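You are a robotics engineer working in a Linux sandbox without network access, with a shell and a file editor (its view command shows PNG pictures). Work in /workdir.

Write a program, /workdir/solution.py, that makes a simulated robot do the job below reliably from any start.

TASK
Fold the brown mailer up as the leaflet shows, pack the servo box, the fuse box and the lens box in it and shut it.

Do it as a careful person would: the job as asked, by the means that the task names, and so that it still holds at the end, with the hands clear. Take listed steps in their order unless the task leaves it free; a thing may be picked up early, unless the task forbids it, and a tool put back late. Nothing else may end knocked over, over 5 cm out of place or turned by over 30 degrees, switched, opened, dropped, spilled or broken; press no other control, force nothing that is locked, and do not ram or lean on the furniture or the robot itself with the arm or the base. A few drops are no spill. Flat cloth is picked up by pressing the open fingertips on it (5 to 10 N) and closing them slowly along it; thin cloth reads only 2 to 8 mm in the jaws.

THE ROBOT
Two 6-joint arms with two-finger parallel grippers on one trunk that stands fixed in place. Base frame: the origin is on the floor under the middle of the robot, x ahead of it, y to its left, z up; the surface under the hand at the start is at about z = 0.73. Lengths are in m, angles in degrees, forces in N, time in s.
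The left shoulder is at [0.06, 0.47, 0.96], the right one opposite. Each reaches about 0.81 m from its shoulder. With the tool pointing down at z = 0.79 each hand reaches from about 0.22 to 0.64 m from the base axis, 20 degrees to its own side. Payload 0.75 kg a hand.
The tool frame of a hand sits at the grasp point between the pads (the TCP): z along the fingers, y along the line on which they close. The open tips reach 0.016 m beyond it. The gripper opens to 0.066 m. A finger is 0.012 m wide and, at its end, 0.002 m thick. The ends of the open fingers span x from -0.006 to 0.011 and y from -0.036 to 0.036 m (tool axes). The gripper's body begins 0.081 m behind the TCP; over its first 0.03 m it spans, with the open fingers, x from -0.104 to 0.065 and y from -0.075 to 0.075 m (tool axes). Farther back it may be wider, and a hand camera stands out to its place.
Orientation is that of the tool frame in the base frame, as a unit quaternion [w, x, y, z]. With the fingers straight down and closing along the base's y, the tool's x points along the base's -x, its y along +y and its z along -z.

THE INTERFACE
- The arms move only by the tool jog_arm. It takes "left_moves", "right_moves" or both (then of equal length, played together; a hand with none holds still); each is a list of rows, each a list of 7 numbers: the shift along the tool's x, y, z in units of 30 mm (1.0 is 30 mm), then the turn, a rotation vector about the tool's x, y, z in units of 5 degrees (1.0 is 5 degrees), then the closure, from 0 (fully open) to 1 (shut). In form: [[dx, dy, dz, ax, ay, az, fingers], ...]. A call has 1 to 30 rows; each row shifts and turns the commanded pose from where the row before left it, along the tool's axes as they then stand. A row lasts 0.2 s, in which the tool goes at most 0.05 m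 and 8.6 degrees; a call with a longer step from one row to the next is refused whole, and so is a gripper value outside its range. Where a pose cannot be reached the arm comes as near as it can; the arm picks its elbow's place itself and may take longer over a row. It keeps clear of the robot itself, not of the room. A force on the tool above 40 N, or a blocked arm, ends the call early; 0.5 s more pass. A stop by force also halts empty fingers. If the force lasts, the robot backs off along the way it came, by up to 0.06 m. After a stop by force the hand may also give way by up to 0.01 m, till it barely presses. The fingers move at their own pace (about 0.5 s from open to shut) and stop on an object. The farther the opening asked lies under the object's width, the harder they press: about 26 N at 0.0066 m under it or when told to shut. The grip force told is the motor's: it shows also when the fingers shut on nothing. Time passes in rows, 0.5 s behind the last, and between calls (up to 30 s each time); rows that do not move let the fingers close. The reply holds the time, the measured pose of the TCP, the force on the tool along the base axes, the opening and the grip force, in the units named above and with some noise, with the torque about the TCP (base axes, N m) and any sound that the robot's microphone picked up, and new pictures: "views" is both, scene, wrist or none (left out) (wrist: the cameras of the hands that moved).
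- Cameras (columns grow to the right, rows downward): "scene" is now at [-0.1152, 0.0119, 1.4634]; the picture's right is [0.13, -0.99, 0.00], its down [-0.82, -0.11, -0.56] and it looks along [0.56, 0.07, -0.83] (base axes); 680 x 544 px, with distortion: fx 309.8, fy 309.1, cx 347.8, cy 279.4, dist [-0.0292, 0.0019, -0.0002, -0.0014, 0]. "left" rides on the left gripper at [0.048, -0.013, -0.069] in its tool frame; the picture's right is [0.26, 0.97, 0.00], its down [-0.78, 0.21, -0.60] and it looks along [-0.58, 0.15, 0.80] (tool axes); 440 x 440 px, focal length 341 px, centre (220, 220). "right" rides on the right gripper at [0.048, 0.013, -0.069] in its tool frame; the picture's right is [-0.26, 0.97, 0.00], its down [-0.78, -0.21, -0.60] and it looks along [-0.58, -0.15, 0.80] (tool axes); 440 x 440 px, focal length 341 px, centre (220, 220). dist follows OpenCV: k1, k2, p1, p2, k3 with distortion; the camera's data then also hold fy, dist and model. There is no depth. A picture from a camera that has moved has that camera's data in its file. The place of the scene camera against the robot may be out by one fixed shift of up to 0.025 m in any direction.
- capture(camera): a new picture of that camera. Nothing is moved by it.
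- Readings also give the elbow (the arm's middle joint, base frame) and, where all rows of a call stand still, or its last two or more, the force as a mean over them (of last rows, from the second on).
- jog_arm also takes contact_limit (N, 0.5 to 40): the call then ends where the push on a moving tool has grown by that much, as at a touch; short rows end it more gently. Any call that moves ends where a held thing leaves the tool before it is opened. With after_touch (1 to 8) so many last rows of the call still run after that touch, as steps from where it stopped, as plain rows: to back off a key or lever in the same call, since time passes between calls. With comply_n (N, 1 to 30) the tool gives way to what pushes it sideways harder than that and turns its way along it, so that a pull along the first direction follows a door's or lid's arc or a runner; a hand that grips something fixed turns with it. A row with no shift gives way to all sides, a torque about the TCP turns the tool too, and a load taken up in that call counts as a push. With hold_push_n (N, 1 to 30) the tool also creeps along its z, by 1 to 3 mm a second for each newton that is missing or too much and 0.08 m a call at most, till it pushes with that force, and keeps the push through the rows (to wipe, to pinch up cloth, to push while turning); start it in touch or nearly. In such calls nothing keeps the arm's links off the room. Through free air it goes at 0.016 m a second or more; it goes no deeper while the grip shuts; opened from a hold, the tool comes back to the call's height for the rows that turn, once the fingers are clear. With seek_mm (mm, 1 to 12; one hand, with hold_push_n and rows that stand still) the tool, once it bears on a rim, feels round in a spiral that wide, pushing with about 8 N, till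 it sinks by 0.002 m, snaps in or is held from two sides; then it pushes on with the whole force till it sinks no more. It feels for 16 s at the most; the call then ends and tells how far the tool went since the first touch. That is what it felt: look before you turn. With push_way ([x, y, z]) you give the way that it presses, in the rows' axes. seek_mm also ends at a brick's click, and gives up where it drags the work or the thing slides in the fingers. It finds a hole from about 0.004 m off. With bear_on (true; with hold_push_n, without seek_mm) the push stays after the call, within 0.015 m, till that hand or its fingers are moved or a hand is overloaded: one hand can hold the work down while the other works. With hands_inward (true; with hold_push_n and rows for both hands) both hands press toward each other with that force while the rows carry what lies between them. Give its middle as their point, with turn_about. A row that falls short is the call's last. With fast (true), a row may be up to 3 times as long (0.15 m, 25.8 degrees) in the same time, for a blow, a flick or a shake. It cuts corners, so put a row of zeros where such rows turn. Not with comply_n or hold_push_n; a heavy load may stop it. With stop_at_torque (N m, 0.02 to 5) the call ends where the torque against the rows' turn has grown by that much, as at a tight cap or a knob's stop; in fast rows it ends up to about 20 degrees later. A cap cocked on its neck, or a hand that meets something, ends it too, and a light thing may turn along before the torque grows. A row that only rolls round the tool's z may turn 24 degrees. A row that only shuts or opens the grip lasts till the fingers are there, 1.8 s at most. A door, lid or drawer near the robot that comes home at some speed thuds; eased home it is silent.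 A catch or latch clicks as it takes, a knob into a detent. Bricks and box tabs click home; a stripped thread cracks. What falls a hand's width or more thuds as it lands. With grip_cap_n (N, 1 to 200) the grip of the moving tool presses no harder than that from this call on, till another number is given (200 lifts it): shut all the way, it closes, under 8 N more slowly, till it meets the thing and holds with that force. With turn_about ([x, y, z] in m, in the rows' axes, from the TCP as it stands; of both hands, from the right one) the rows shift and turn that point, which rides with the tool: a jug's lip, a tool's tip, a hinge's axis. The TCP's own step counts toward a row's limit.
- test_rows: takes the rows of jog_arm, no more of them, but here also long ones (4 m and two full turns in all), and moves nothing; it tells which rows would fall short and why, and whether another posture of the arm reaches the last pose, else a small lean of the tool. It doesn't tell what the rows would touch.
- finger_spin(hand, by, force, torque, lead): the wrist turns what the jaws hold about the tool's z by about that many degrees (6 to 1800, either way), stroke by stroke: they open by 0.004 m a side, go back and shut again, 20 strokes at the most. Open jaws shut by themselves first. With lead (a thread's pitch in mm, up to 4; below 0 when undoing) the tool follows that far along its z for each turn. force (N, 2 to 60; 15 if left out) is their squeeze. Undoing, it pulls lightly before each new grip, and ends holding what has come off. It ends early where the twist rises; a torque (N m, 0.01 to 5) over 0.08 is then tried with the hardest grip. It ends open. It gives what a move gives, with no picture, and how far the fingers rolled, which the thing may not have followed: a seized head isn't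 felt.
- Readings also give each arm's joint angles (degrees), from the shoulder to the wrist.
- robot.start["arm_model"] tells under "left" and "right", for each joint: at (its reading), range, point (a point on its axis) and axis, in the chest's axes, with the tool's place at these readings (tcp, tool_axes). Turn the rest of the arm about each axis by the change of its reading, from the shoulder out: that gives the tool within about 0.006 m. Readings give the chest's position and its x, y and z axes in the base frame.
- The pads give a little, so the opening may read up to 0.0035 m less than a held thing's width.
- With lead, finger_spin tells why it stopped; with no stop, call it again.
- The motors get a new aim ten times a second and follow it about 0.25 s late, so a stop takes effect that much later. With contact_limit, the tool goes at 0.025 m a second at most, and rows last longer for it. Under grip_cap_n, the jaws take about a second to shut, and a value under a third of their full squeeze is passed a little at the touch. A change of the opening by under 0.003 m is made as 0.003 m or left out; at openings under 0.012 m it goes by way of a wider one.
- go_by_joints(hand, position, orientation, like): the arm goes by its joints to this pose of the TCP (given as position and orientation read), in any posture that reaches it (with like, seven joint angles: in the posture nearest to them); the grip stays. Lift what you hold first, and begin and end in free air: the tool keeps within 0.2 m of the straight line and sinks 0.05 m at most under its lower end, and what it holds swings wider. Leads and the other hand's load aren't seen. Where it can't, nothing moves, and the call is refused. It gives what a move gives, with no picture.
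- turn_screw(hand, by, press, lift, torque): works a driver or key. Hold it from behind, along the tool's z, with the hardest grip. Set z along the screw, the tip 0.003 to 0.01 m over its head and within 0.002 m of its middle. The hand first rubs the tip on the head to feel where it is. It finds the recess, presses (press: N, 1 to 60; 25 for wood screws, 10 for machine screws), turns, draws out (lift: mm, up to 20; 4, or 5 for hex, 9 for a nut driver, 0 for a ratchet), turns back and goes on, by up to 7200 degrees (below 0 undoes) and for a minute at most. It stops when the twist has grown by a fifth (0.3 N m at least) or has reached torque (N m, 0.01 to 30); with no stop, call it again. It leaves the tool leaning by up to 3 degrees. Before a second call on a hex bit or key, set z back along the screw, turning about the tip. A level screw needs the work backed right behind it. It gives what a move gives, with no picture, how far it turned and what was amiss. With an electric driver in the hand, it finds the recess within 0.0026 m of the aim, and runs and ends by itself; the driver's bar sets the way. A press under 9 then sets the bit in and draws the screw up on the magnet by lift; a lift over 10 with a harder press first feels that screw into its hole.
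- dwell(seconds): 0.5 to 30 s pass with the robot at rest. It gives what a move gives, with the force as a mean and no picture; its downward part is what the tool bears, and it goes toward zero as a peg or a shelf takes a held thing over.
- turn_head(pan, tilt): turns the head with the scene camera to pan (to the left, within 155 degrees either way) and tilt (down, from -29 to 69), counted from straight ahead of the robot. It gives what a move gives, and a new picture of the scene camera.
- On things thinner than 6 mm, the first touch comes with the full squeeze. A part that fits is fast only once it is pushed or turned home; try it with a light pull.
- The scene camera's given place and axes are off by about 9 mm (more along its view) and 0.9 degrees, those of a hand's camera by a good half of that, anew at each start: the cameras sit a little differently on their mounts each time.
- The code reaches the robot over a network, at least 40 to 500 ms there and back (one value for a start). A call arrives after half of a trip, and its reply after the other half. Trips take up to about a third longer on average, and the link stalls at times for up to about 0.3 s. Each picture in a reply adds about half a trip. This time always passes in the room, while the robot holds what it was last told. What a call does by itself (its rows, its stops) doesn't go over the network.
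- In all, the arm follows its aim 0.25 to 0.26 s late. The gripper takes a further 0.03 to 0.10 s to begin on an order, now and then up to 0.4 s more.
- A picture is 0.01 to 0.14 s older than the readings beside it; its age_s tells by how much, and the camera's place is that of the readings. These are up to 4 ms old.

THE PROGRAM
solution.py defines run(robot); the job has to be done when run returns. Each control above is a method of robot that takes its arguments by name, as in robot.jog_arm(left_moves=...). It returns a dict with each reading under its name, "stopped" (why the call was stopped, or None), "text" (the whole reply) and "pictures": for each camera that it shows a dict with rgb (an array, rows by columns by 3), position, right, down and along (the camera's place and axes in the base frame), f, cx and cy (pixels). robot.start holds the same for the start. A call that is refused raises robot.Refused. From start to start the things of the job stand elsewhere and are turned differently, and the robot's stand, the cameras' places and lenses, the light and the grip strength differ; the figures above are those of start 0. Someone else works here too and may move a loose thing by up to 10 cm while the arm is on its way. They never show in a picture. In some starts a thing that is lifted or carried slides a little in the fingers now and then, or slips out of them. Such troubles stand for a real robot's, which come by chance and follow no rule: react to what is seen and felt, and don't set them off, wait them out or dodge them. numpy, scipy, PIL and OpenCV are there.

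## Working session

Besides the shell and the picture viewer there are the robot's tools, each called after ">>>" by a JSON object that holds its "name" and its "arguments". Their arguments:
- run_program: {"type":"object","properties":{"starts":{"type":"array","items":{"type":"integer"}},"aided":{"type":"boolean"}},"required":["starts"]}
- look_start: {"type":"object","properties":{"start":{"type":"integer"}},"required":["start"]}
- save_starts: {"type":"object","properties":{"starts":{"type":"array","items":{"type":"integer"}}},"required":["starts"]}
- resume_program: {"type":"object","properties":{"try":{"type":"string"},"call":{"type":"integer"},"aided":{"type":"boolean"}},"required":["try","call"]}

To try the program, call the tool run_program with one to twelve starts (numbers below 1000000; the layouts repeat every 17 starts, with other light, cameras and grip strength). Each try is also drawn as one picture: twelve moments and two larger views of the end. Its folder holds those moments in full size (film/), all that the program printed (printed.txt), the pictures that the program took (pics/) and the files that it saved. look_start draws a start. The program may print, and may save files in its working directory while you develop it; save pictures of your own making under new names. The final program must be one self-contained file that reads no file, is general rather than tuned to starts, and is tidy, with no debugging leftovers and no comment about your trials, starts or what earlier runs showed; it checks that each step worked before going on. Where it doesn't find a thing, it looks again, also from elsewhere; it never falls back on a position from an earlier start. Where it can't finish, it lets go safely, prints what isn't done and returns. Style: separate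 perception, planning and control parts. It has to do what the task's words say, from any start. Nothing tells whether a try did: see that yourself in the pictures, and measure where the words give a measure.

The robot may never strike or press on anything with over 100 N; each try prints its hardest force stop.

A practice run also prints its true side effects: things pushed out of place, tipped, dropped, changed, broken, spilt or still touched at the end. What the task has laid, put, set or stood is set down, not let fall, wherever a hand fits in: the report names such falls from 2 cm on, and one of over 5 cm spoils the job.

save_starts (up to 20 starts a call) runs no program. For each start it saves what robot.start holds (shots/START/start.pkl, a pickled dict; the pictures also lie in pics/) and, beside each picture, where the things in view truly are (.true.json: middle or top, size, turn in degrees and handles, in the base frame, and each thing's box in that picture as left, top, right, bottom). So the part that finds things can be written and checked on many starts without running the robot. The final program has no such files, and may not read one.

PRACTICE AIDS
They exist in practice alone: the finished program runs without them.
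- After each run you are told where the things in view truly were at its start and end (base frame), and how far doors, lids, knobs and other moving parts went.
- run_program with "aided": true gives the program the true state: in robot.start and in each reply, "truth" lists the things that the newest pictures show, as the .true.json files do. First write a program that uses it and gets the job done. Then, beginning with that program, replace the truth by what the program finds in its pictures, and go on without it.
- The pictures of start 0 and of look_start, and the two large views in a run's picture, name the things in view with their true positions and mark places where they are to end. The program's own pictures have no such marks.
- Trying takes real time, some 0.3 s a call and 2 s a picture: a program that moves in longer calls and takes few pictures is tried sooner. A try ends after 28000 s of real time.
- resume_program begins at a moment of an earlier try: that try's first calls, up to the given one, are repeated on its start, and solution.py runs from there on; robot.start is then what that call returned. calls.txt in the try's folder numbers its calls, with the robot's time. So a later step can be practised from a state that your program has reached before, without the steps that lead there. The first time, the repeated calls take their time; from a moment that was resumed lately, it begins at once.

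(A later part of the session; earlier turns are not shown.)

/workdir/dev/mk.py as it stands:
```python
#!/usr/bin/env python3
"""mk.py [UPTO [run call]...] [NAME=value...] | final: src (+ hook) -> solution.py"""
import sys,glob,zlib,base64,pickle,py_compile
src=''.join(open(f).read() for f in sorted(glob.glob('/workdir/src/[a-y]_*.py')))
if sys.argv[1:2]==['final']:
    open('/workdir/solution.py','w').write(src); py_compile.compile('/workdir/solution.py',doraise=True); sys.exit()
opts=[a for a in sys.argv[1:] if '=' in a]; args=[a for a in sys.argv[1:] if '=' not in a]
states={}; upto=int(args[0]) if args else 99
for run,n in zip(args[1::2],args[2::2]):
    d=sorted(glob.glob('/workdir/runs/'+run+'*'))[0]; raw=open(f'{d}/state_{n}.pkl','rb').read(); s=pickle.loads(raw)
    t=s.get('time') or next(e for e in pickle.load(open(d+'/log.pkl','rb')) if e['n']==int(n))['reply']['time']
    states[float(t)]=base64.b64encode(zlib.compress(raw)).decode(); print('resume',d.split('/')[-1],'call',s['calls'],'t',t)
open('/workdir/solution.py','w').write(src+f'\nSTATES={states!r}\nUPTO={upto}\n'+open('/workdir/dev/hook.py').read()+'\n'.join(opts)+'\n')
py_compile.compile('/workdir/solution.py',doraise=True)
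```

View /tmp/packed.png

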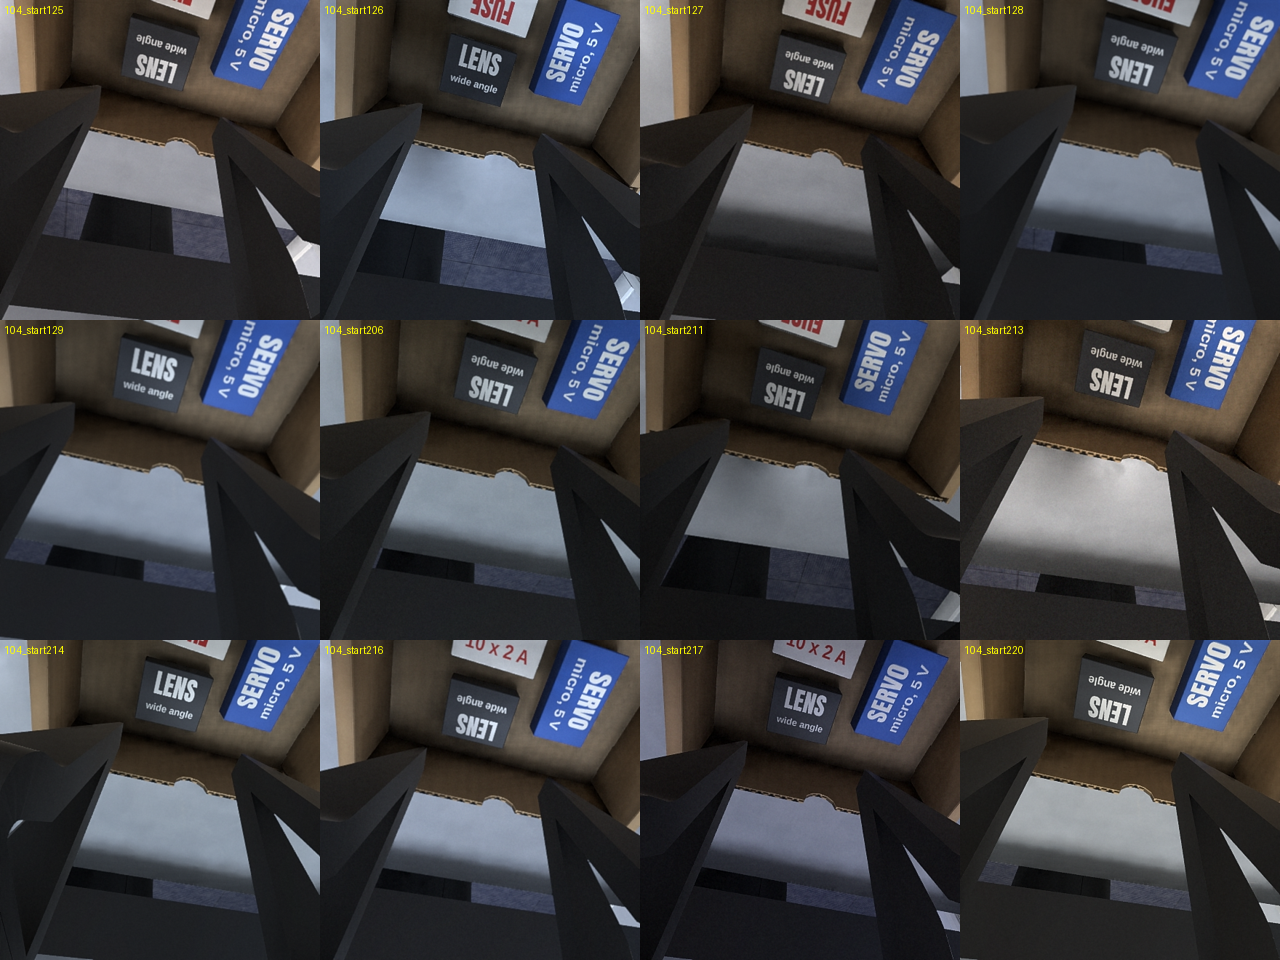

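View /tmp/ends.png

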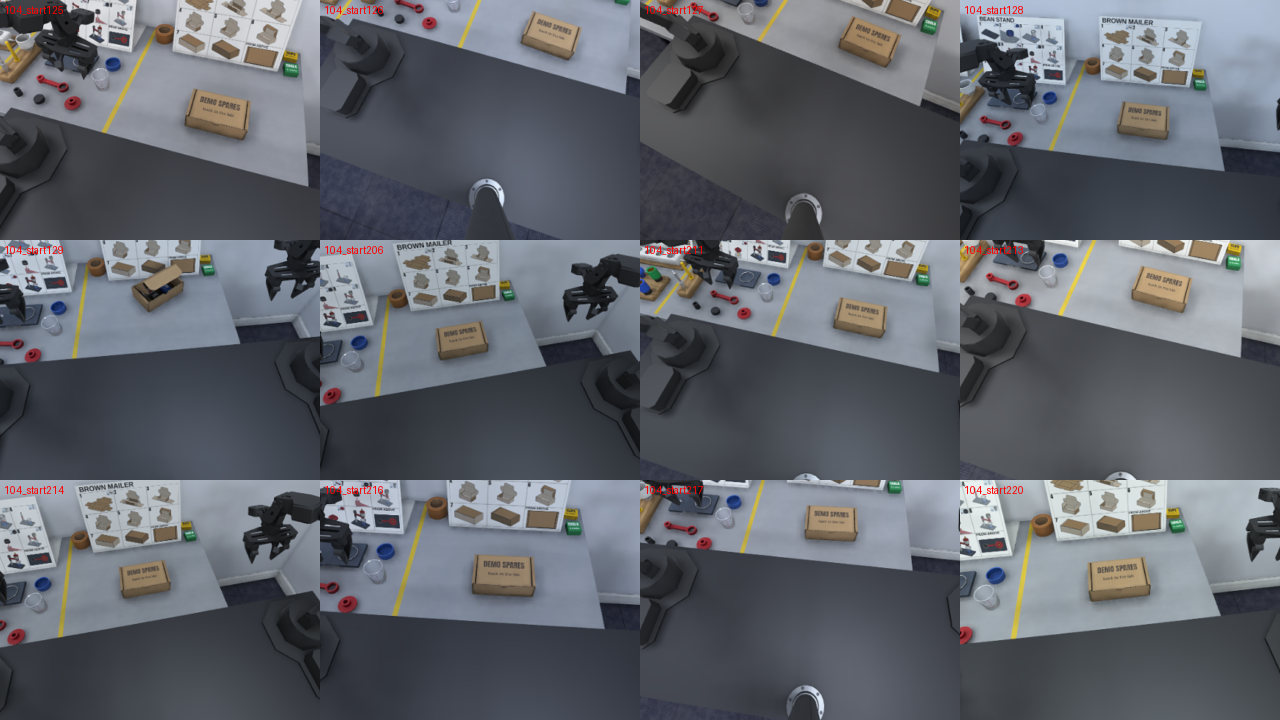

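```bash
cd /workdir; timeout 300 python3 dev/dry.py -q 99 5 2>&1 | tail -15; python3 dev/mk.py 99 RETRIES=8; cat /tmp/holds.py; cat /tmp/holds2.py; cat dev/hook.py | head -80
```

```text
   pack lens ('left', 3, 10) [0.577 0.161] -> [0.361 0.045] 90
While trying to fold the lid part: the finger does not stay on the side wall.
While trying to fold the lid part: the finger does not stay on the side wall.
While trying to fold the lid part: the finger does not stay on the side wall.
While trying to fold the lid part: could not fold the lid part.
While trying to fold the lid part: the finger does not stay on the side wall.
While trying to fold the lid part: the finger does not stay on the side wall.
While trying to fold the lid part: the finger does not stay on the side wall.
While trying to fold the lid part: could not fold the lid part.
While trying to fold the lid part: the finger does not stay on the side wall.
While trying to fold the lid part: the finger does not stay on the side wall.
While trying to fold the lid part: the finger does not stay on the side wall.
While trying to fold the lid part: could not fold the lid part.
  FAILED shut the lid could not fold the lid part
  calls 718 sim 1455s cpu 49s
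import re,sys,glob
for d in sum((sorted(glob.glob(f'runs/{r}*')) for r in sys.argv[1:]),[]):
    try: L=open(d+'/log.txt').read().split('\n')
    except FileNotFoundError: continue
    cur=[]; dp=''
    for i,l in enumerate(L):
        if 'LOOK' in l and 'hold_wall' in l: dp=re.search(r'dP(\S+)',l).group(1); continue
        if ('hold_wall/' in l) and l.startswith('#'):
            m=re.search(r' ([lr]):(-?\d+),(-?\d+),(-?\d+) e(-?\d+),(-?\d+),(-?\d+) F\S+,(-?\d+) w(\S+)',l); h=m.group(1); s=1 if h=='l' else -1
            cur.append(f"{m.group(2)},{s*int(m.group(3))},{m.group(4)}({s*int(m.group(6)):+d},{int(m.group(7)):+d})F{m.group(8)}"); top=(re.search(rf' {h}t=(-?\d+)',l) or [0,'?'])[1]; z=int(m.group(7))
        elif cur and l.startswith('#'):
            print(d[5:8],d[14:].ljust(2),h,'SLIP' if z<-9 else '    ',dp.ljust(14),top,' '.join(cur[-4:])); cur=[]
import re,sys,glob,pickle
src=''.join(open(f).read() for f in sorted(glob.glob('/workdir/src/[a-y]_*.py'))); exec(src)
for d in sum((sorted(glob.glob(f'runs/{r}*')) for r in sys.argv[1:]),[]):
    try: L=pickle.load(open(d+'/log.pkl','rb'))
    except FileNotFoundError: continue
    hand=None; out=[]; last=None
    for i,e in enumerate(L):
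        if e['tag'].startswith('hold_wall/bear_on/press') and e['arms']:
            hand=list(e['arms'])[0]; b=Belief(); b.x=e['x']; 
            if not L[i+1]['tag'].startswith('hold_wall/bear_on/press'): out.append('| '+hand[0]); last=None
            else: continue
        if hand and 'go_home' in e['tag']: hand=None
        if hand and hand+'_position' in e['reply']:
            r=e['reply']; t,a=b.arm(hand,read_joints(r,hand))[:2]; s=SIDE[hand]
            tip=t+a@(TIP-s*Y*r[hand+'_gripper_width']/2); p=(tip-b.origin)@b.axes*1000*(1,s,1)
            if last is None or np.abs(p-last).max()>1.5:
                out.append(f"{e['tag'].split('/')[-1][:7]}:{p[0]:.0f},{p[1]:.0f},{p[2]:.0f}"); last=p
    if out: print(d[5:8],d[14:].ljust(2),' '.join(out))

import pickle, base64, zlib, sys, time as _time, traceback
np.set_printoptions(precision=1, suppress=True, linewidth=200)
LOG = open('log.txt', 'w')
_print = print
def print(*a):
    LOG.write(' '.join(str(x) for x in a) + '\n'); LOG.flush()
def fmt(v, n=0): return ','.join(f'{x:.{n}f}' for x in v)
TRUE_NAME = {'front': 'front wall', 'back': 'back wall', 'lid': 'lid', 'tuck': 'tuck flap'}
for _s in SIDE:
    TRUE_NAME.update({_s + ' front ear': _s + ' front ear', _s + ' back ear': _s + ' back ear', _s + ' wing': _s + ' lid wing',
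                      _s + ' outer': _s + ' outer wall', _s + ' top': _s + ' wall top', _s + ' inner': _s + ' inner wall'})
def short(n): return ''.join(w[0] for w in n.split())
class Dev:
    calls = 0; truth = {}; seen = set(); derived = set(); log = []; step = 0; job = None
def absorb(r):
    Dev.seen = set(); Dev.derived = set()
    for t in r.get('truth', []):
        n = t['name'].replace('brown mailer ', ''); Dev.truth[n] = t; Dev.seen.add(n)
    m = Dev.truth.get('brown mailer')
    for w, sign in (('front', -1), ('back', 1)):
        ears = [Dev.truth[f'{s} {w} ear'] for s in SIDE if f'{s} {w} ear' in Dev.seen]
        if m and ears and w + ' wall' not in Dev.seen and Dev.truth.get(w + ' wall', {}).get('now', 0) > 30:
            a = np.mean([vec(*e['axis']) * np.sign(e['axis'][2]) for e in ears], 0); u = rot(Z, m['yaw'] + 90) @ X
            Dev.truth[w + ' wall'] = dict(Dev.truth[w + ' wall'], now=round(float(np.degrees(np.arctan2(a[2], sign * a @ u))), 1)); Dev.derived.add(w + ' wall')
def true_folds(seen=False): return {n: Dev.truth[t]['now'] for n, t in TRUE_NAME.items() if t in Dev.truth and (not seen or t in Dev.seen | Dev.derived)}
def true_text():
    m = Dev.truth.get('brown mailer')
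    if not m: return ''
    return f"M{fmt(1000*vec(*m['centre'][:2]))},{wrap(m['yaw']+90, 360):.0f}" + (f",t{m['tilt']:.0f} " if m['tilt'] > 0.9 else ' ') + ' '.join(f"{short(n)}={a:.0f}" for n, a in true_folds(True).items() if abs(a) > 1.9)
SKIP = {'call', 'play', 'follow', 'move', 'go', 'view', 'act', '<lambda>', 'ensure', 'reach_fold', '<listcomp>', 'run', '<module>', 'logged_look', 'checked_ensure', 'logged_move', 'shift', 'command_by_joints', 'main', 'logged_sight'}
def tag():
    names, f = [], sys._getframe(1)
    while f:
        if f.f_code.co_filename == tag.__code__.co_filename and f.f_code.co_name not in SKIP: names.append(f.f_code.co_name)
        f = f.f_back
    return '/'.join(names[::-1][1:][-3:])
_call = Rig.call
def call(self, name, **kw):
    r = _call(self, name, **kw); Dev.calls += 1; absorb(r)
    hands = [h for h in SIDE if h + '_moves' in kw]
    Dev.log.append(dict(n=Dev.calls, name=name, reply={k: (v if k != 'pictures' else {c: {a: b for a, b in p.items() if a != 'rgb'} for c, p in v.items()}) for k, v in r.items() if k not in ('truth',)}, truth=dict(Dev.truth), seen=set(Dev.seen), x=self.belief.x.copy(), cov=self.belief.cov.copy() if name == 'capture' else None,
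                        arms={h: (self.arms[h].joints.copy(), self.arms[h].slack.copy(), self.arms[h].push.copy()) for h in hands}, tag=tag()))
    extra = [l[:110] for l in r['text'].split('\n') if not l.startswith(('time', 'left_', 'right_', 'chest', 'head pan', 'left joints allow', 'right joints allow')) and 'stops so far' not in l]
    if name == 'capture': Dev.pictures.append((kw['camera'], true_folds(True))); return r
    out = f"#{Dev.calls} {tag()}"
    for h in hands:
        out += f" {h[0]}:{fmt(1000*self.belief.axes.T@(self.tip(h)-self.belief.origin))} e{fmt(1000*self.lag(h))} F{fmt(r[h+'_contact_force'])} w{1000*self.opening(h):.1f}/{r[h+'_finger_force']:.0f}"
    print(out, '|', true_text(), *(['!!'] + extra if extra and name == 'jog_arm' else []))
    return r
Rig.call = call
Dev.pictures = []
def true_pose(b):
    m = Dev.truth['brown mailer']; src = [vec(0, 0)]; dst = [vec(*m['centre'][:2])]
    piv = {'front': (-56.5, 0), 'back': (56.5, 0), 'left outer': (0, 93), 'right outer': (0, -93)}
    for n, p in piv.items():
        if TRUE_NAME[n] in Dev.seen: src.append(vec(*p) * MM); dst.append(vec(*Dev.truth[TRUE_NAME[n]]['pivot'][:2]))
    src, dst = np.array(src), np.array(dst); a, c = src - src.mean(0), dst - dst.mean(0); y0 = np.radians(m['yaw'] + 90)
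    yaw = np.arctan2((a[:, 0] * c[:, 1] - a[:, 1] * c[:, 0]).sum() + 0.004 * np.sin(y0), (a * c).sum() + 0.004 * np.cos(y0))
    return vec(*(dst.mean(0) - turn(Z, yaw)[:2, :2] @ src.mean(0)), yaw)
_look = Skills.look
def logged_look(self, *hands, **kw):
    Dev.pictures = []; t = _time.process_time(); o = _look(self, *hands, **kw); b = self.belief
    seen = {}
    for _, folds in Dev.pictures: seen.update(folds)
    text = ''
    if 'brown mailer' in Dev.truth:
        d = b.x[POSE] - true_pose(b); text = f"dP{fmt(1000*d[:2],1)},{np.degrees(wrap(d[2])):.1f} "
    for n in HINGES:
        true = seen.get(n); s = np.degrees(b.spread(FOLD[n]))
        if n in b.settled and (true is None or abs(b.fold(n) - true) < 12): continue
        if true is not None and abs(b.fold(n) - true) > 2.5:
            text += f"{short(n)}={b.fold(n):.0f}~{s:.0f}({true:.0f})! "
            if abs(b.fold(n) - true) > max(5, 3 * s):
                text += 'FALSE '
                if CHEAT: b.expect(n, true, 2)
        elif s > 3: text += f"{short(n)}={b.fold(n):.0f}~{s:.0f} "
    print(f"#{Dev.calls} LOOK {tag()} {','.join(hands)} {_time.process_time()-t:.1f}s {text}" + (f"unseen {set(('scene',)+hands)-o.seen} " if len(o.seen) <= len(hands) else '') + (f"missed {[short(m) for m in o.missed]}" if o.missed else ''))
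    return o
Skills.look = logged_look
```

>>> {"name": "run_program", "arguments": {"starts": [129,113,121,213,48,49,50,51,52,53,54,55], "aided": true}}

```text
start 129: the program ran to its end; ended at 1818 s after 713 calls; force stops 0; side effects: none; picture: runs/105_start129/film.png
truly, at the start (base frame, m): brown mailer middle [0.318, 0.015, 0.731], turned -116.0 degrees; servo box middle [0.341, -0.228, 0.739], turned 113.0 degrees; brown mailer inside top [0.321, 0.014, 0.733], turned -116.0 degrees; fuse box middle [0.52, 0.158, 0.739], turned 13.0 degrees; lens box middle [0.235, 0.292, 0.739], turned -89.0 degrees; brown mailer left front ear middle [0.291, 0.156, 0.731], turned to -0.0 degrees (shut 90.0, open 0.0); brown mailer right outer wall middle [0.264, -0.095, 0.731], turned to -0.0 degrees (shut 90.0, open 0.0); brown mailer left outer wall middle [0.371, 0.126, 0.731], turned to -0.0 degrees (shut 90.0, open 0.0); brown mailer left wall top middle [0.385, 0.156, 0.731], turned to 0.0 degrees (shut 90.0, open 0.0); brown mailer right wall top middle [0.25, -0.125, 0.731], turned to 0.0 degrees (shut 90.0, open 0.0); brown mailer left inner wall middle [0.399, 0.185, 0.731], turned to 0.0 degrees (shut 90.0, open 0.0); brown mailer right back ear middle [0.344, -0.125, 0.731], turned to 0.0 degrees (shut 90.0, open 0.0); brown mailer right inner wall middle [0.236, -0.154, 0.731], turned to 0.0 degrees (shut 90.0, open 0.0); brown mailer front wall middle [0.24, 0.053, 0.731], turned to 0.0 degrees (shut 90.0, open 0.0); brown mailer back wall middle [0.395, -0.022, 0.731], turned to -0.0 degrees (shut 90.0, open 0.0); brown mailer left back ear middle [0.444, 0.082, 0.731], turned to 0.0 degrees (shut 90.0, open 0.0)
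truly, at the end (base frame, m): brown mailer middle [0.389, -0.031, 0.731], turned -89.0 degrees; servo box middle [0.397, -0.064, 0.742], turned 180.0 degrees; brown mailer inside top [0.393, -0.031, 0.733], turned -89.0 degrees; fuse box middle [0.418, -0.007, 0.742], turned 89.0 degrees; lens box middle [0.235, 0.292, 0.739], turned -89.0 degrees; measuring glass middle [0.355, 0.38, 0.763], turned -70.0 degrees; hopper cover middle [0.25, 0.445, 0.742], turned -90.0 degrees; clamp knob middle [0.23, 0.565, 0.741], turned -90.0 degrees; swing arm middle [0.309, 0.562, 0.741], turned -96.0 degrees; brown mailer right wall top middle [0.39, -0.121, 0.791], turned to 87.0 degrees (shut 90.0, open 0.0); brown mailer right outer wall middle [0.39, -0.124, 0.761], turned to 89.5 degrees (shut 90.0, open 0.0); glass cradle middle [0.46, 0.385, 0.742], turned -90.0 degrees; brown mailer right lid wing middle [0.447, -0.134, 0.846], turned to 1.7 degrees (shut 90.0, open 0.0); brown mailer right inner wall middle [0.39, -0.117, 0.762], turned to 92.3 degrees (shut 90.0, open 0.0); brown mailer right back ear middle [0.422, -0.12, 0.76], turned to 89.5 degrees (shut 90.0, open 0.0); stand base middle [0.44, 0.555, 0.741], turned -90.0 degrees
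truly, parts that move: brown mailer left front ear turns from 90 (shut) to 0 (open) degrees: -0 at the start, -5.5 to 165.5 on the way, 89.5 at the end; brown mailer right outer wall turns from 90 (shut) to 0 (open) degrees: -0 at the start, -0.3 to 91.3 on the way, 89.5 at the end; brown mailer left outer wall turns from 90 (shut) to 0 (open) degrees: -0 at the start, -4.6 to 90.7 on the way, 89.5 at the end; brown mailer left wall top turns from 90 (shut) to 0 (open) degrees: 0 at the start, -0.8 to 98.3 on the way, 91.1 at the end; brown mailer right wall top turns from 90 (shut) to 0 (open) degrees: 0 at the start, -0.2 to 98.1 on the way, 87 at the end; brown mailer left inner wall turns from 90 (shut) to 0 (open) degrees: 0 at the start, 0 to 110.1 on the way, 88.2 at the end; brown mailer right back ear turns from 90 (shut) to 0 (open) degrees: 0 at the start, -1.2 to 153.5 on the way, 89.5 at the end; brown mailer right inner wall turns from 90 (shut) to 0 (open) degrees: 0 at the start, 0 to 108.9 on the way, 92.3 at the end
STOPPED in pack the boxes: could not pack the lens box

start 113: the program ran to its end; ended at 2176 s after 811 calls; force stops 0; side effects: none; picture: runs/105_start113/film.png
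truly, at the start (base frame, m): brown mailer middle [0.3, 0.184, 0.731], turned -114.0 degrees; servo box middle [0.326, -0.127, 0.739], turned -19.0 degrees; brown mailer inside top [0.303, 0.182, 0.733], turned -114.0 degrees; fuse box middle [0.284, 0.432, 0.739], turned -134.0 degrees; lens box middle [0.463, 0.411, 0.739], turned 69.0 degrees; brown mailer right back ear middle [0.33, 0.045, 0.731], turned to 0.0 degrees (shut 90.0, open 0.0); brown mailer right wall top middle [0.236, 0.042, 0.731], turned to 0.0 degrees (shut 90.0, open 0.0); brown mailer right outer wall middle [0.249, 0.072, 0.731], turned to -0.0 degrees (shut 90.0, open 0.0); brown mailer right inner wall middle [0.222, 0.012, 0.731], turned to 0.0 degrees (shut 90.0, open 0.0); brown mailer right lid wing middle [0.413, 0.019, 0.731], turned to 0.0 degrees (shut 90.0, open 0.0); brown mailer back wall middle [0.378, 0.149, 0.731], turned to -0.0 degrees (shut 90.0, open 0.0); brown mailer lid middle [0.455, 0.114, 0.731], turned to -0.0 degrees (shut 90.0, open 0.0); brown mailer front wall middle [0.222, 0.219, 0.731], turned to 0.0 degrees (shut 90.0, open 0.0); measuring glass middle [0.355, 0.53, 0.763], turned -70.0 degrees; brown mailer tuck flap middle [0.529, 0.081, 0.731], turned to -0.0 degrees (shut 90.0, open 0.0); brown mailer left inner wall middle [0.377, 0.356, 0.731], turned to 0.0 degrees (shut 90.0, open 0.0)
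truly, at the end (base frame, m): brown mailer middle [0.391, 0.062, 0.731], turned -89.0 degrees; measuring glass middle [0.355, 0.53, 0.763], turned -70.0 degrees; hopper cover middle [0.25, 0.595, 0.742], turned -90.0 degrees; brown mailer left wall top middle [0.39, 0.152, 0.791], turned to 89.2 degrees (shut 90.0, open 0.0); glass cradle middle [0.46, 0.535, 0.742], turned -90.0 degrees; brown mailer left outer wall middle [0.39, 0.156, 0.761], turned to 89.5 degrees (shut 90.0, open 0.0); brown mailer left inner wall middle [0.39, 0.148, 0.762], turned to 90.1 degrees (shut 90.0, open 0.0); brown mailer left lid wing middle [0.391, 0.139, 0.767], turned to 102.8 degrees (shut 90.0, open 0.0); brown mailer left back ear middle [0.421, 0.153, 0.759], turned to 89.5 degrees (shut 90.0, open 0.0); clamp knob middle [0.23, 0.715, 0.741], turned -90.0 degrees; swing arm middle [0.309, 0.712, 0.741], turned -96.0 degrees; brown mailer front wall middle [0.335, 0.061, 0.761], turned to 89.5 degrees (shut 90.0, open 0.0); brown mailer lid middle [0.392, 0.062, 0.788], turned to 91.4 degrees (shut 90.0, open 0.0); stand base middle [0.44, 0.705, 0.741], turned -90.0 degrees; brown mailer right wall top middle [0.393, -0.028, 0.791], turned to 90.0 degrees (shut 90.0, open 0.0); brown mailer back wall middle [0.447, 0.063, 0.761], turned to 91.0 degrees (shut 90.0, open 0.0)
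truly, parts that move: brown mailer right back ear turns from 90 (shut) to 0 (open) degrees: 0 at the start, -3.3 to 154.6 on the way, 89.5 at the end; brown mailer right wall top turns from 90 (shut) to 0 (open) degrees: 0 at the start, -3 to 98.2 on the way, 90 at the end; brown mailer right outer wall turns from 90 (shut) to 0 (open) degrees: -0 at the start, -4.3 to 90.7 on the way, 89.5 at the end; brown mailer right inner wall turns from 90 (shut) to 0 (open) degrees: 0 at the start, 0 to 110.3 on the way, 89.3 at the end; brown mailer right lid wing turns from 90 (shut) to 0 (open) degrees: 0 at the start, 0 to 172 on the way, 102.8 at the end; brown mailer back wall turns from 90 (shut) to 0 (open) degrees: -0 at the start, -0.1 to 136.9 on the way, 91 at the end; brown mailer lid turns from 90 (shut) to 0 (open) degrees: -0 at the start, -2.3 to 91.5 on the way, 91.4 at the end; brown mailer front wall turns from 90 (shut) to 0 (open) degrees: 0 at the start, 0 to 137.3 on the way, 89.5 at the end
DONE

start 121: the program ran to its end; ended at 2107 s after 852 calls; force stops 0; side effects: none; picture: runs/105_start121/film.png
truly, at the start (base frame, m): brown mailer middle [0.318, -0.035, 0.731], turned -114.0 degrees; servo box middle [0.349, -0.276, 0.739], turned 32.0 degrees; brown mailer inside top [0.322, -0.036, 0.733], turned -114.0 degrees; fuse box middle [0.408, 0.239, 0.739], turned 119.0 degrees; lens box middle [0.269, 0.169, 0.739], turned 66.0 degrees; brown mailer right back ear middle [0.349, -0.174, 0.731], turned to 0.0 degrees (shut 90.0, open 0.0); brown mailer right outer wall middle [0.268, -0.147, 0.731], turned to -0.0 degrees (shut 90.0, open 0.0); brown mailer right wall top middle [0.255, -0.177, 0.731], turned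 to 0.0 degrees (shut 90.0, open 0.0); brown mailer back wall middle [0.397, -0.069, 0.731], turned to -0.0 degrees (shut 90.0, open 0.0); brown mailer right inner wall middle [0.242, -0.207, 0.731], turned to 0.0 degrees (shut 90.0, open 0.0); brown mailer left front ear middle [0.288, 0.105, 0.731], turned to -0.0 degrees (shut 90.0, open 0.0); brown mailer right lid wing middle [0.433, -0.199, 0.731], turned to 0.0 degrees (shut 90.0, open 0.0); brown mailer left wall top middle [0.382, 0.108, 0.731], turned to 0.0 degrees (shut 90.0, open 0.0); brown mailer left inner wall middle [0.395, 0.137, 0.731], turned to 0.0 degrees (shut 90.0, open 0.0); brown mailer left outer wall middle [0.368, 0.078, 0.731], turned to -0.0 degrees (shut 90.0, open 0.0); brown mailer lid middle [0.474, -0.104, 0.731], turned to -0.0 degrees (shut 90.0, open 0.0)
truly, at the end (base frame, m): brown mailer middle [0.378, -0.027, 0.731], turned -92.0 degrees; servo box middle [0.383, -0.059, 0.742], turned 180.0 degrees; fuse box middle [0.405, -0.002, 0.742], turned -93.0 degrees; lens box middle [0.364, -0.003, 0.742], turned 88.0 degrees; measuring glass middle [0.355, 0.38, 0.763], turned -70.0 degrees; hopper cover middle [0.25, 0.445, 0.742], turned -90.0 degrees; clamp knob middle [0.23, 0.565, 0.741], turned -90.0 degrees; swing arm middle [0.309, 0.562, 0.741], turned -96.0 degrees; glass cradle middle [0.46, 0.385, 0.742], turned -90.0 degrees; stand base middle [0.44, 0.555, 0.741], turned -90.0 degrees; brown mailer right wall top middle [0.375, -0.117, 0.791], turned to 83.8 degrees (shut 90.0, open 0.0); brown mailer right outer wall middle [0.375, -0.12, 0.761], turned to 89.6 degrees (shut 90.0, open 0.0); brown mailer right inner wall middle [0.375, -0.113, 0.762], turned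 to 95.5 degrees (shut 90.0, open 0.0); brown mailer right lid wing middle [0.376, -0.104, 0.767], turned to 102.8 degrees (shut 90.0, open 0.0); brown mailer left wall top middle [0.381, 0.063, 0.79], turned to 93.3 degrees (shut 90.0, open 0.0); brown mailer left outer wall middle [0.381, 0.067, 0.761], turned to 89.6 degrees (shut 90.0, open 0.0)
truly, parts that move: brown mailer right back ear turns from 90 (shut) to 0 (open) degrees: 0 at the start, -1.2 to 152 on the way, 89.5 at the end; brown mailer right outer wall turns from 90 (shut) to 0 (open) degrees: -0 at the start, -0.2 to 90.6 on the way, 89.6 at the end; brown mailer right wall top turns from 90 (shut) to 0 (open) degrees: 0 at the start, -0.7 to 98.1 on the way, 83.8 at the end; brown mailer back wall turns from 90 (shut) to 0 (open) degrees: -0 at the start, -0.1 to 137.5 on the way, 90.9 at the end; brown mailer right inner wall turns from 90 (shut) to 0 (open) degrees: 0 at the start, 0 to 109.3 on the way, 95.5 at the end; brown mailer left front ear turns from 90 (shut) to 0 (open) degrees: -0 at the start, -2 to 162.6 on the way, 89.5 at the end; brown mailer right lid wing turns from 90 (shut) to 0 (open) degrees: 0 at the start, -23.6 to 172 on the way, 102.8 at the end; brown mailer left wall top turns from 90 (shut) to 0 (open) degrees: 0 at the start, -1.3 to 98.3 on the way, 93.3 at the end
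DONE

start 213: the program ran to its end; ended at 1751 s after 787 calls; force stops 0; side effects: none; picture: runs/105_start213/film.png
truly, at the start (base frame, m): brown mailer middle [0.279, 0.081, 0.731], turned -121.0 degrees; servo box middle [0.36, -0.196, 0.739], turned -162.0 degrees; brown mailer inside top [0.283, 0.078, 0.733], turned -121.0 degrees; fuse box middle [0.517, 0.248, 0.739], turned -29.0 degrees; lens box middle [0.258, 0.316, 0.739], turned -136.0 degrees; brown mailer right back ear middle [0.291, -0.062, 0.731], turned to 0.0 degrees (shut 90.0, open 0.0); brown mailer right outer wall middle [0.215, -0.024, 0.731], turned to -0.0 degrees (shut 90.0, open 0.0); brown mailer right wall top middle [0.198, -0.052, 0.731], turned to 0.0 degrees (shut 90.0, open 0.0); brown mailer back wall middle [0.353, 0.036, 0.731], turned to -0.0 degrees (shut 90.0, open 0.0); measuring glass middle [0.355, 0.43, 0.763], turned -70.0 degrees; brown mailer right lid wing middle [0.371, -0.097, 0.731], turned to 0.0 degrees (shut 90.0, open 0.0); brown mailer left inner wall middle [0.378, 0.241, 0.731], turned to 0.0 degrees (shut 90.0, open 0.0); brown mailer right inner wall middle [0.181, -0.08, 0.731], turned to 0.0 degrees (shut 90.0, open 0.0); brown mailer left wall top middle [0.361, 0.213, 0.731], turned to 0.0 degrees (shut 90.0, open 0.0); brown mailer left front ear middle [0.267, 0.223, 0.731], turned to -0.0 degrees (shut 90.0, open 0.0); brown mailer lid middle [0.425, -0.008, 0.731], turned to -0.0 degrees (shut 90.0, open 0.0)
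truly, at the end (base frame, m): measuring glass middle [0.355, 0.43, 0.763], turned -70.0 degrees; hopper cover middle [0.25, 0.495, 0.742], turned -90.0 degrees; glass cradle middle [0.46, 0.435, 0.742], turned -90.0 degrees; clamp knob middle [0.23, 0.615, 0.741], turned -90.0 degrees; swing arm middle [0.309, 0.612, 0.741], turned -96.0 degrees; stand base middle [0.44, 0.605, 0.741], turned -90.0 degrees; brown mailer left wall top middle [0.384, 0.1, 0.791], turned to 87.4 degrees (shut 90.0, open 0.0); brown mailer left outer wall middle [0.384, 0.103, 0.761], turned to 89.5 degrees (shut 90.0, open 0.0); brown mailer right wall top middle [0.381, -0.08, 0.79], turned to 95.0 degrees (shut 90.0, open 0.0); brown mailer left inner wall middle [0.384, 0.096, 0.762], turned to 91.9 degrees (shut 90.0, open 0.0); brown mailer left lid wing middle [0.385, 0.087, 0.767], turned to 102.7 degrees (shut 90.0, open 0.0); brown mailer left back ear middle [0.415, 0.1, 0.759], turned to 89.5 degrees (shut 90.0, open 0.0); brown mailer right outer wall middle [0.381, -0.084, 0.761], turned to 89.6 degrees (shut 90.0, open 0.0); brown mailer right inner wall middle [0.381, -0.077, 0.761], turned to 85.0 degrees (shut 90.0, open 0.0); stopper rod middle [0.358, 0.79, 0.806], turned -90.0 degrees; brown mailer front wall middle [0.326, 0.011, 0.761], turned to 89.3 degrees (shut 90.0, open 0.0)
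truly, parts that move: brown mailer right back ear turns from 90 (shut) to 0 (open) degrees: 0 at the start, -4.1 to 154.8 on the way, 89.5 at the end; brown mailer right outer wall turns from 90 (shut) to 0 (open) degrees: -0 at the start, -2.7 to 90.6 on the way, 89.6 at the end; brown mailer right wall top turns from 90 (shut) to 0 (open) degrees: 0 at the start, -0.8 to 98 on the way, 95 at the end; brown mailer back wall turns from 90 (shut) to 0 (open) degrees: -0 at the start, -0.1 to 137.5 on the way, 91.1 at the end; brown mailer right lid wing turns from 90 (shut) to 0 (open) degrees: 0 at the start, 0 to 172 on the way, 102.7 at the end; brown mailer left inner wall turns from 90 (shut) to 0 (open) degrees: 0 at the start, 0 to 106.9 on the way, 91.9 at the end; brown mailer right inner wall turns from 90 (shut) to 0 (open) degrees: 0 at the start, 0 to 107.7 on the way, 85 at the end; brown mailer left wall top turns from 90 (shut) to 0 (open) degrees: 0 at the start, -0.5 to 98 on the way, 87.4 at the end
DONE

start 48: the program ran to its end; ended at 1887 s after 831 calls; force stops 0; side effects: none; picture: runs/105_start48/film.png
truly, at the start (base frame, m): brown mailer middle [0.32, 0.096, 0.731], turned -120.0 degrees; servo box middle [0.301, -0.168, 0.739], turned -28.0 degrees; brown mailer inside top [0.324, 0.094, 0.733], turned -120.0 degrees; fuse box middle [0.288, 0.327, 0.739], turned 176.0 degrees; lens box middle [0.375, 0.372, 0.739], turned 64.0 degrees; measuring glass middle [0.405, 0.48, 0.763], turned -70.0 degrees; brown mailer right outer wall middle [0.258, -0.01, 0.731], turned to -0.0 degrees (shut 90.0, open 0.0); brown mailer right wall top middle [0.241, -0.039, 0.731], turned to 0.0 degrees (shut 90.0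, open 0.0); brown mailer right back ear middle [0.335, -0.046, 0.731], turned to 0.0 degrees (shut 90.0, open 0.0); brown mailer right inner wall middle [0.225, -0.067, 0.731], turned to 0.0 degrees (shut 90.0, open 0.0); glass cradle middle [0.51, 0.485, 0.742], turned -90.0 degrees; brown mailer back wall middle [0.395, 0.052, 0.731], turned to -0.0 degrees (shut 90.0, open 0.0); brown mailer right lid wing middle [0.416, -0.08, 0.731], turned to 0.0 degrees (shut 90.0, open 0.0); brown mailer left inner wall middle [0.415, 0.258, 0.731], turned to 0.0 degrees (shut 90.0, open 0.0); hopper cover middle [0.3, 0.545, 0.742], turned -90.0 degrees; brown mailer front wall middle [0.246, 0.139, 0.731], turned to 0.0 degrees (shut 90.0, open 0.0)
truly, at the end (base frame, m): measuring glass middle [0.405, 0.48, 0.763], turned -70.0 degrees; hopper cover middle [0.3, 0.545, 0.742], turned -90.0 degrees; glass cradle middle [0.51, 0.485, 0.742], turned -90.0 degrees; clamp knob middle [0.28, 0.665, 0.741], turned -90.0 degrees; swing arm middle [0.359, 0.662, 0.741], turned -96.0 degrees; brown mailer left wall top middle [0.375, 0.097, 0.791], turned to 85.7 degrees (shut 90.0, open 0.0); brown mailer right wall top middle [0.38, -0.083, 0.79], turned to 95.0 degrees (shut 90.0, open 0.0); brown mailer left outer wall middle [0.375, 0.1, 0.761], turned to 89.5 degrees (shut 90.0, open 0.0); brown mailer left inner wall middle [0.376, 0.093, 0.762], turned to 93.6 degrees (shut 90.0, open 0.0); brown mailer right outer wall middle [0.38, -0.087, 0.761], turned to 89.6 degrees (shut 90.0, open 0.0); brown mailer left lid wing middle [0.376, 0.084, 0.767], turned to 102.8 degrees (shut 90.0, open 0.0); brown mailer right inner wall middle [0.38, -0.08, 0.761], turned to 84.8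 degrees (shut 90.0, open 0.0); stand base middle [0.49, 0.655, 0.741], turned -90.0 degrees; brown mailer lid middle [0.378, 0.007, 0.788], turned to 91.5 degrees (shut 90.0, open 0.0); brown mailer front wall middle [0.321, 0.005, 0.761], turned to 89.4 degrees (shut 90.0, open 0.0)
truly, parts that move: brown mailer right outer wall turns from 90 (shut) to 0 (open) degrees: -0 at the start, -3.4 to 90.8 on the way, 89.6 at the end; brown mailer right wall top turns from 90 (shut) to 0 (open) degrees: 0 at the start, -0.3 to 98.1 on the way, 95 at the end; brown mailer right back ear turns from 90 (shut) to 0 (open) degrees: 0 at the start, -5.1 to 153.8 on the way, 89.5 at the end; brown mailer right inner wall turns from 90 (shut) to 0 (open) degrees: 0 at the start, 0 to 110 on the way, 84.8 at the end; brown mailer back wall turns from 90 (shut) to 0 (open) degrees: -0 at the start, -0.1 to 138.1 on the way, 90.9 at the end; brown mailer right lid wing turns from 90 (shut) to 0 (open) degrees: 0 at the start, 0 to 172 on the way, 102.7 at the end; brown mailer left inner wall turns from 90 (shut) to 0 (open) degrees: 0 at the start, 0 to 109.9 on the way, 93.6 at the end; brown mailer front wall turns from 90 (shut) to 0 (open) degrees: 0 at the start, 0 to 138.4 on the way, 89.4 at the end
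DONE

start 49: the program ran to its end; ended at 1923 s after 814 calls; force stops 0; side effects: none; picture: runs/105_start49/film.png
truly, at the start (base frame, m): brown mailer middle [0.23, 0.191, 0.731], turned -107.0 degrees; servo box middle [0.45, -0.067, 0.739], turned -84.0 degrees; brown mailer inside top [0.234, 0.19, 0.733], turned -107.0 degrees; fuse box middle [0.394, 0.412, 0.739], turned 25.0 degrees; lens box middle [0.439, 0.321, 0.739], turned -70.0 degrees; brown mailer right back ear middle [0.278, 0.057, 0.731], turned to 0.0 degrees (shut 90.0, open 0.0); brown mailer right outer wall middle [0.195, 0.073, 0.731], turned to -0.0 degrees (shut 90.0, open 0.0); brown mailer right wall top middle [0.185, 0.042, 0.731], turned to 0.0 degrees (shut 90.0, open 0.0); brown mailer right lid wing middle [0.364, 0.042, 0.731], turned to 0.0 degrees (shut 90.0, open 0.0); brown mailer right inner wall middle [0.176, 0.011, 0.731], turned to 0.0 degrees (shut 90.0, open 0.0); brown mailer back wall middle [0.313, 0.166, 0.731], turned to -0.0 degrees (shut 90.0, open 0.0); measuring glass middle [0.305, 0.48, 0.763], turned -70.0 degrees; brown mailer lid middle [0.393, 0.142, 0.731], turned to -0.0 degrees (shut 90.0, open 0.0); glass cradle middle [0.41, 0.485, 0.742], turned -90.0 degrees; brown mailer tuck flap middle [0.471, 0.118, 0.731], turned to -0.0 degrees (shut 90.0, open 0.0); brown mailer left inner wall middle [0.284, 0.371, 0.731], turned to 0.0 degrees (shut 90.0, open 0.0)
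truly, at the end (base frame, m): measuring glass middle [0.305, 0.48, 0.763], turned -70.0 degrees; hopper cover middle [0.2, 0.545, 0.742], turned -90.0 degrees; glass cradle middle [0.41, 0.485, 0.742], turned -90.0 degrees; swing arm middle [0.259, 0.662, 0.741], turned -96.0 degrees; stand base middle [0.39, 0.655, 0.741], turned -90.0 degrees; brown mailer left wall top middle [0.372, 0.107, 0.791], turned to 85.1 degrees (shut 90.0, open 0.0); brown mailer left outer wall middle [0.372, 0.11, 0.761], turned to 89.5 degrees (shut 90.0, open 0.0); brown mailer left inner wall middle [0.372, 0.103, 0.762], turned to 94.2 degrees (shut 90.0, open 0.0); brown mailer right wall top middle [0.369, -0.074, 0.79], turned to 95.0 degrees (shut 90.0, open 0.0); brown mailer left lid wing middle [0.373, 0.094, 0.767], turned to 102.8 degrees (shut 90.0, open 0.0); brown mailer right outer wall middle [0.369, -0.077, 0.761], turned to 89.6 degrees (shut 90.0, open 0.0); brown mailer right inner wall middle [0.369, -0.071, 0.761], turned to 85.3 degrees (shut 90.0, open 0.0); parcel tape roll middle [0.63, 0.34, 0.754], turned 90.0 degrees; chalk box middle [0.57, -0.182, 0.742], turned -86.0 degrees; bean stand leaflet middle [0.599, 0.655, 0.863], turned -90.0 degrees; brown mailer lid middle [0.371, 0.016, 0.788], turned to 91.3 degrees (shut 90.0, open 0.0)
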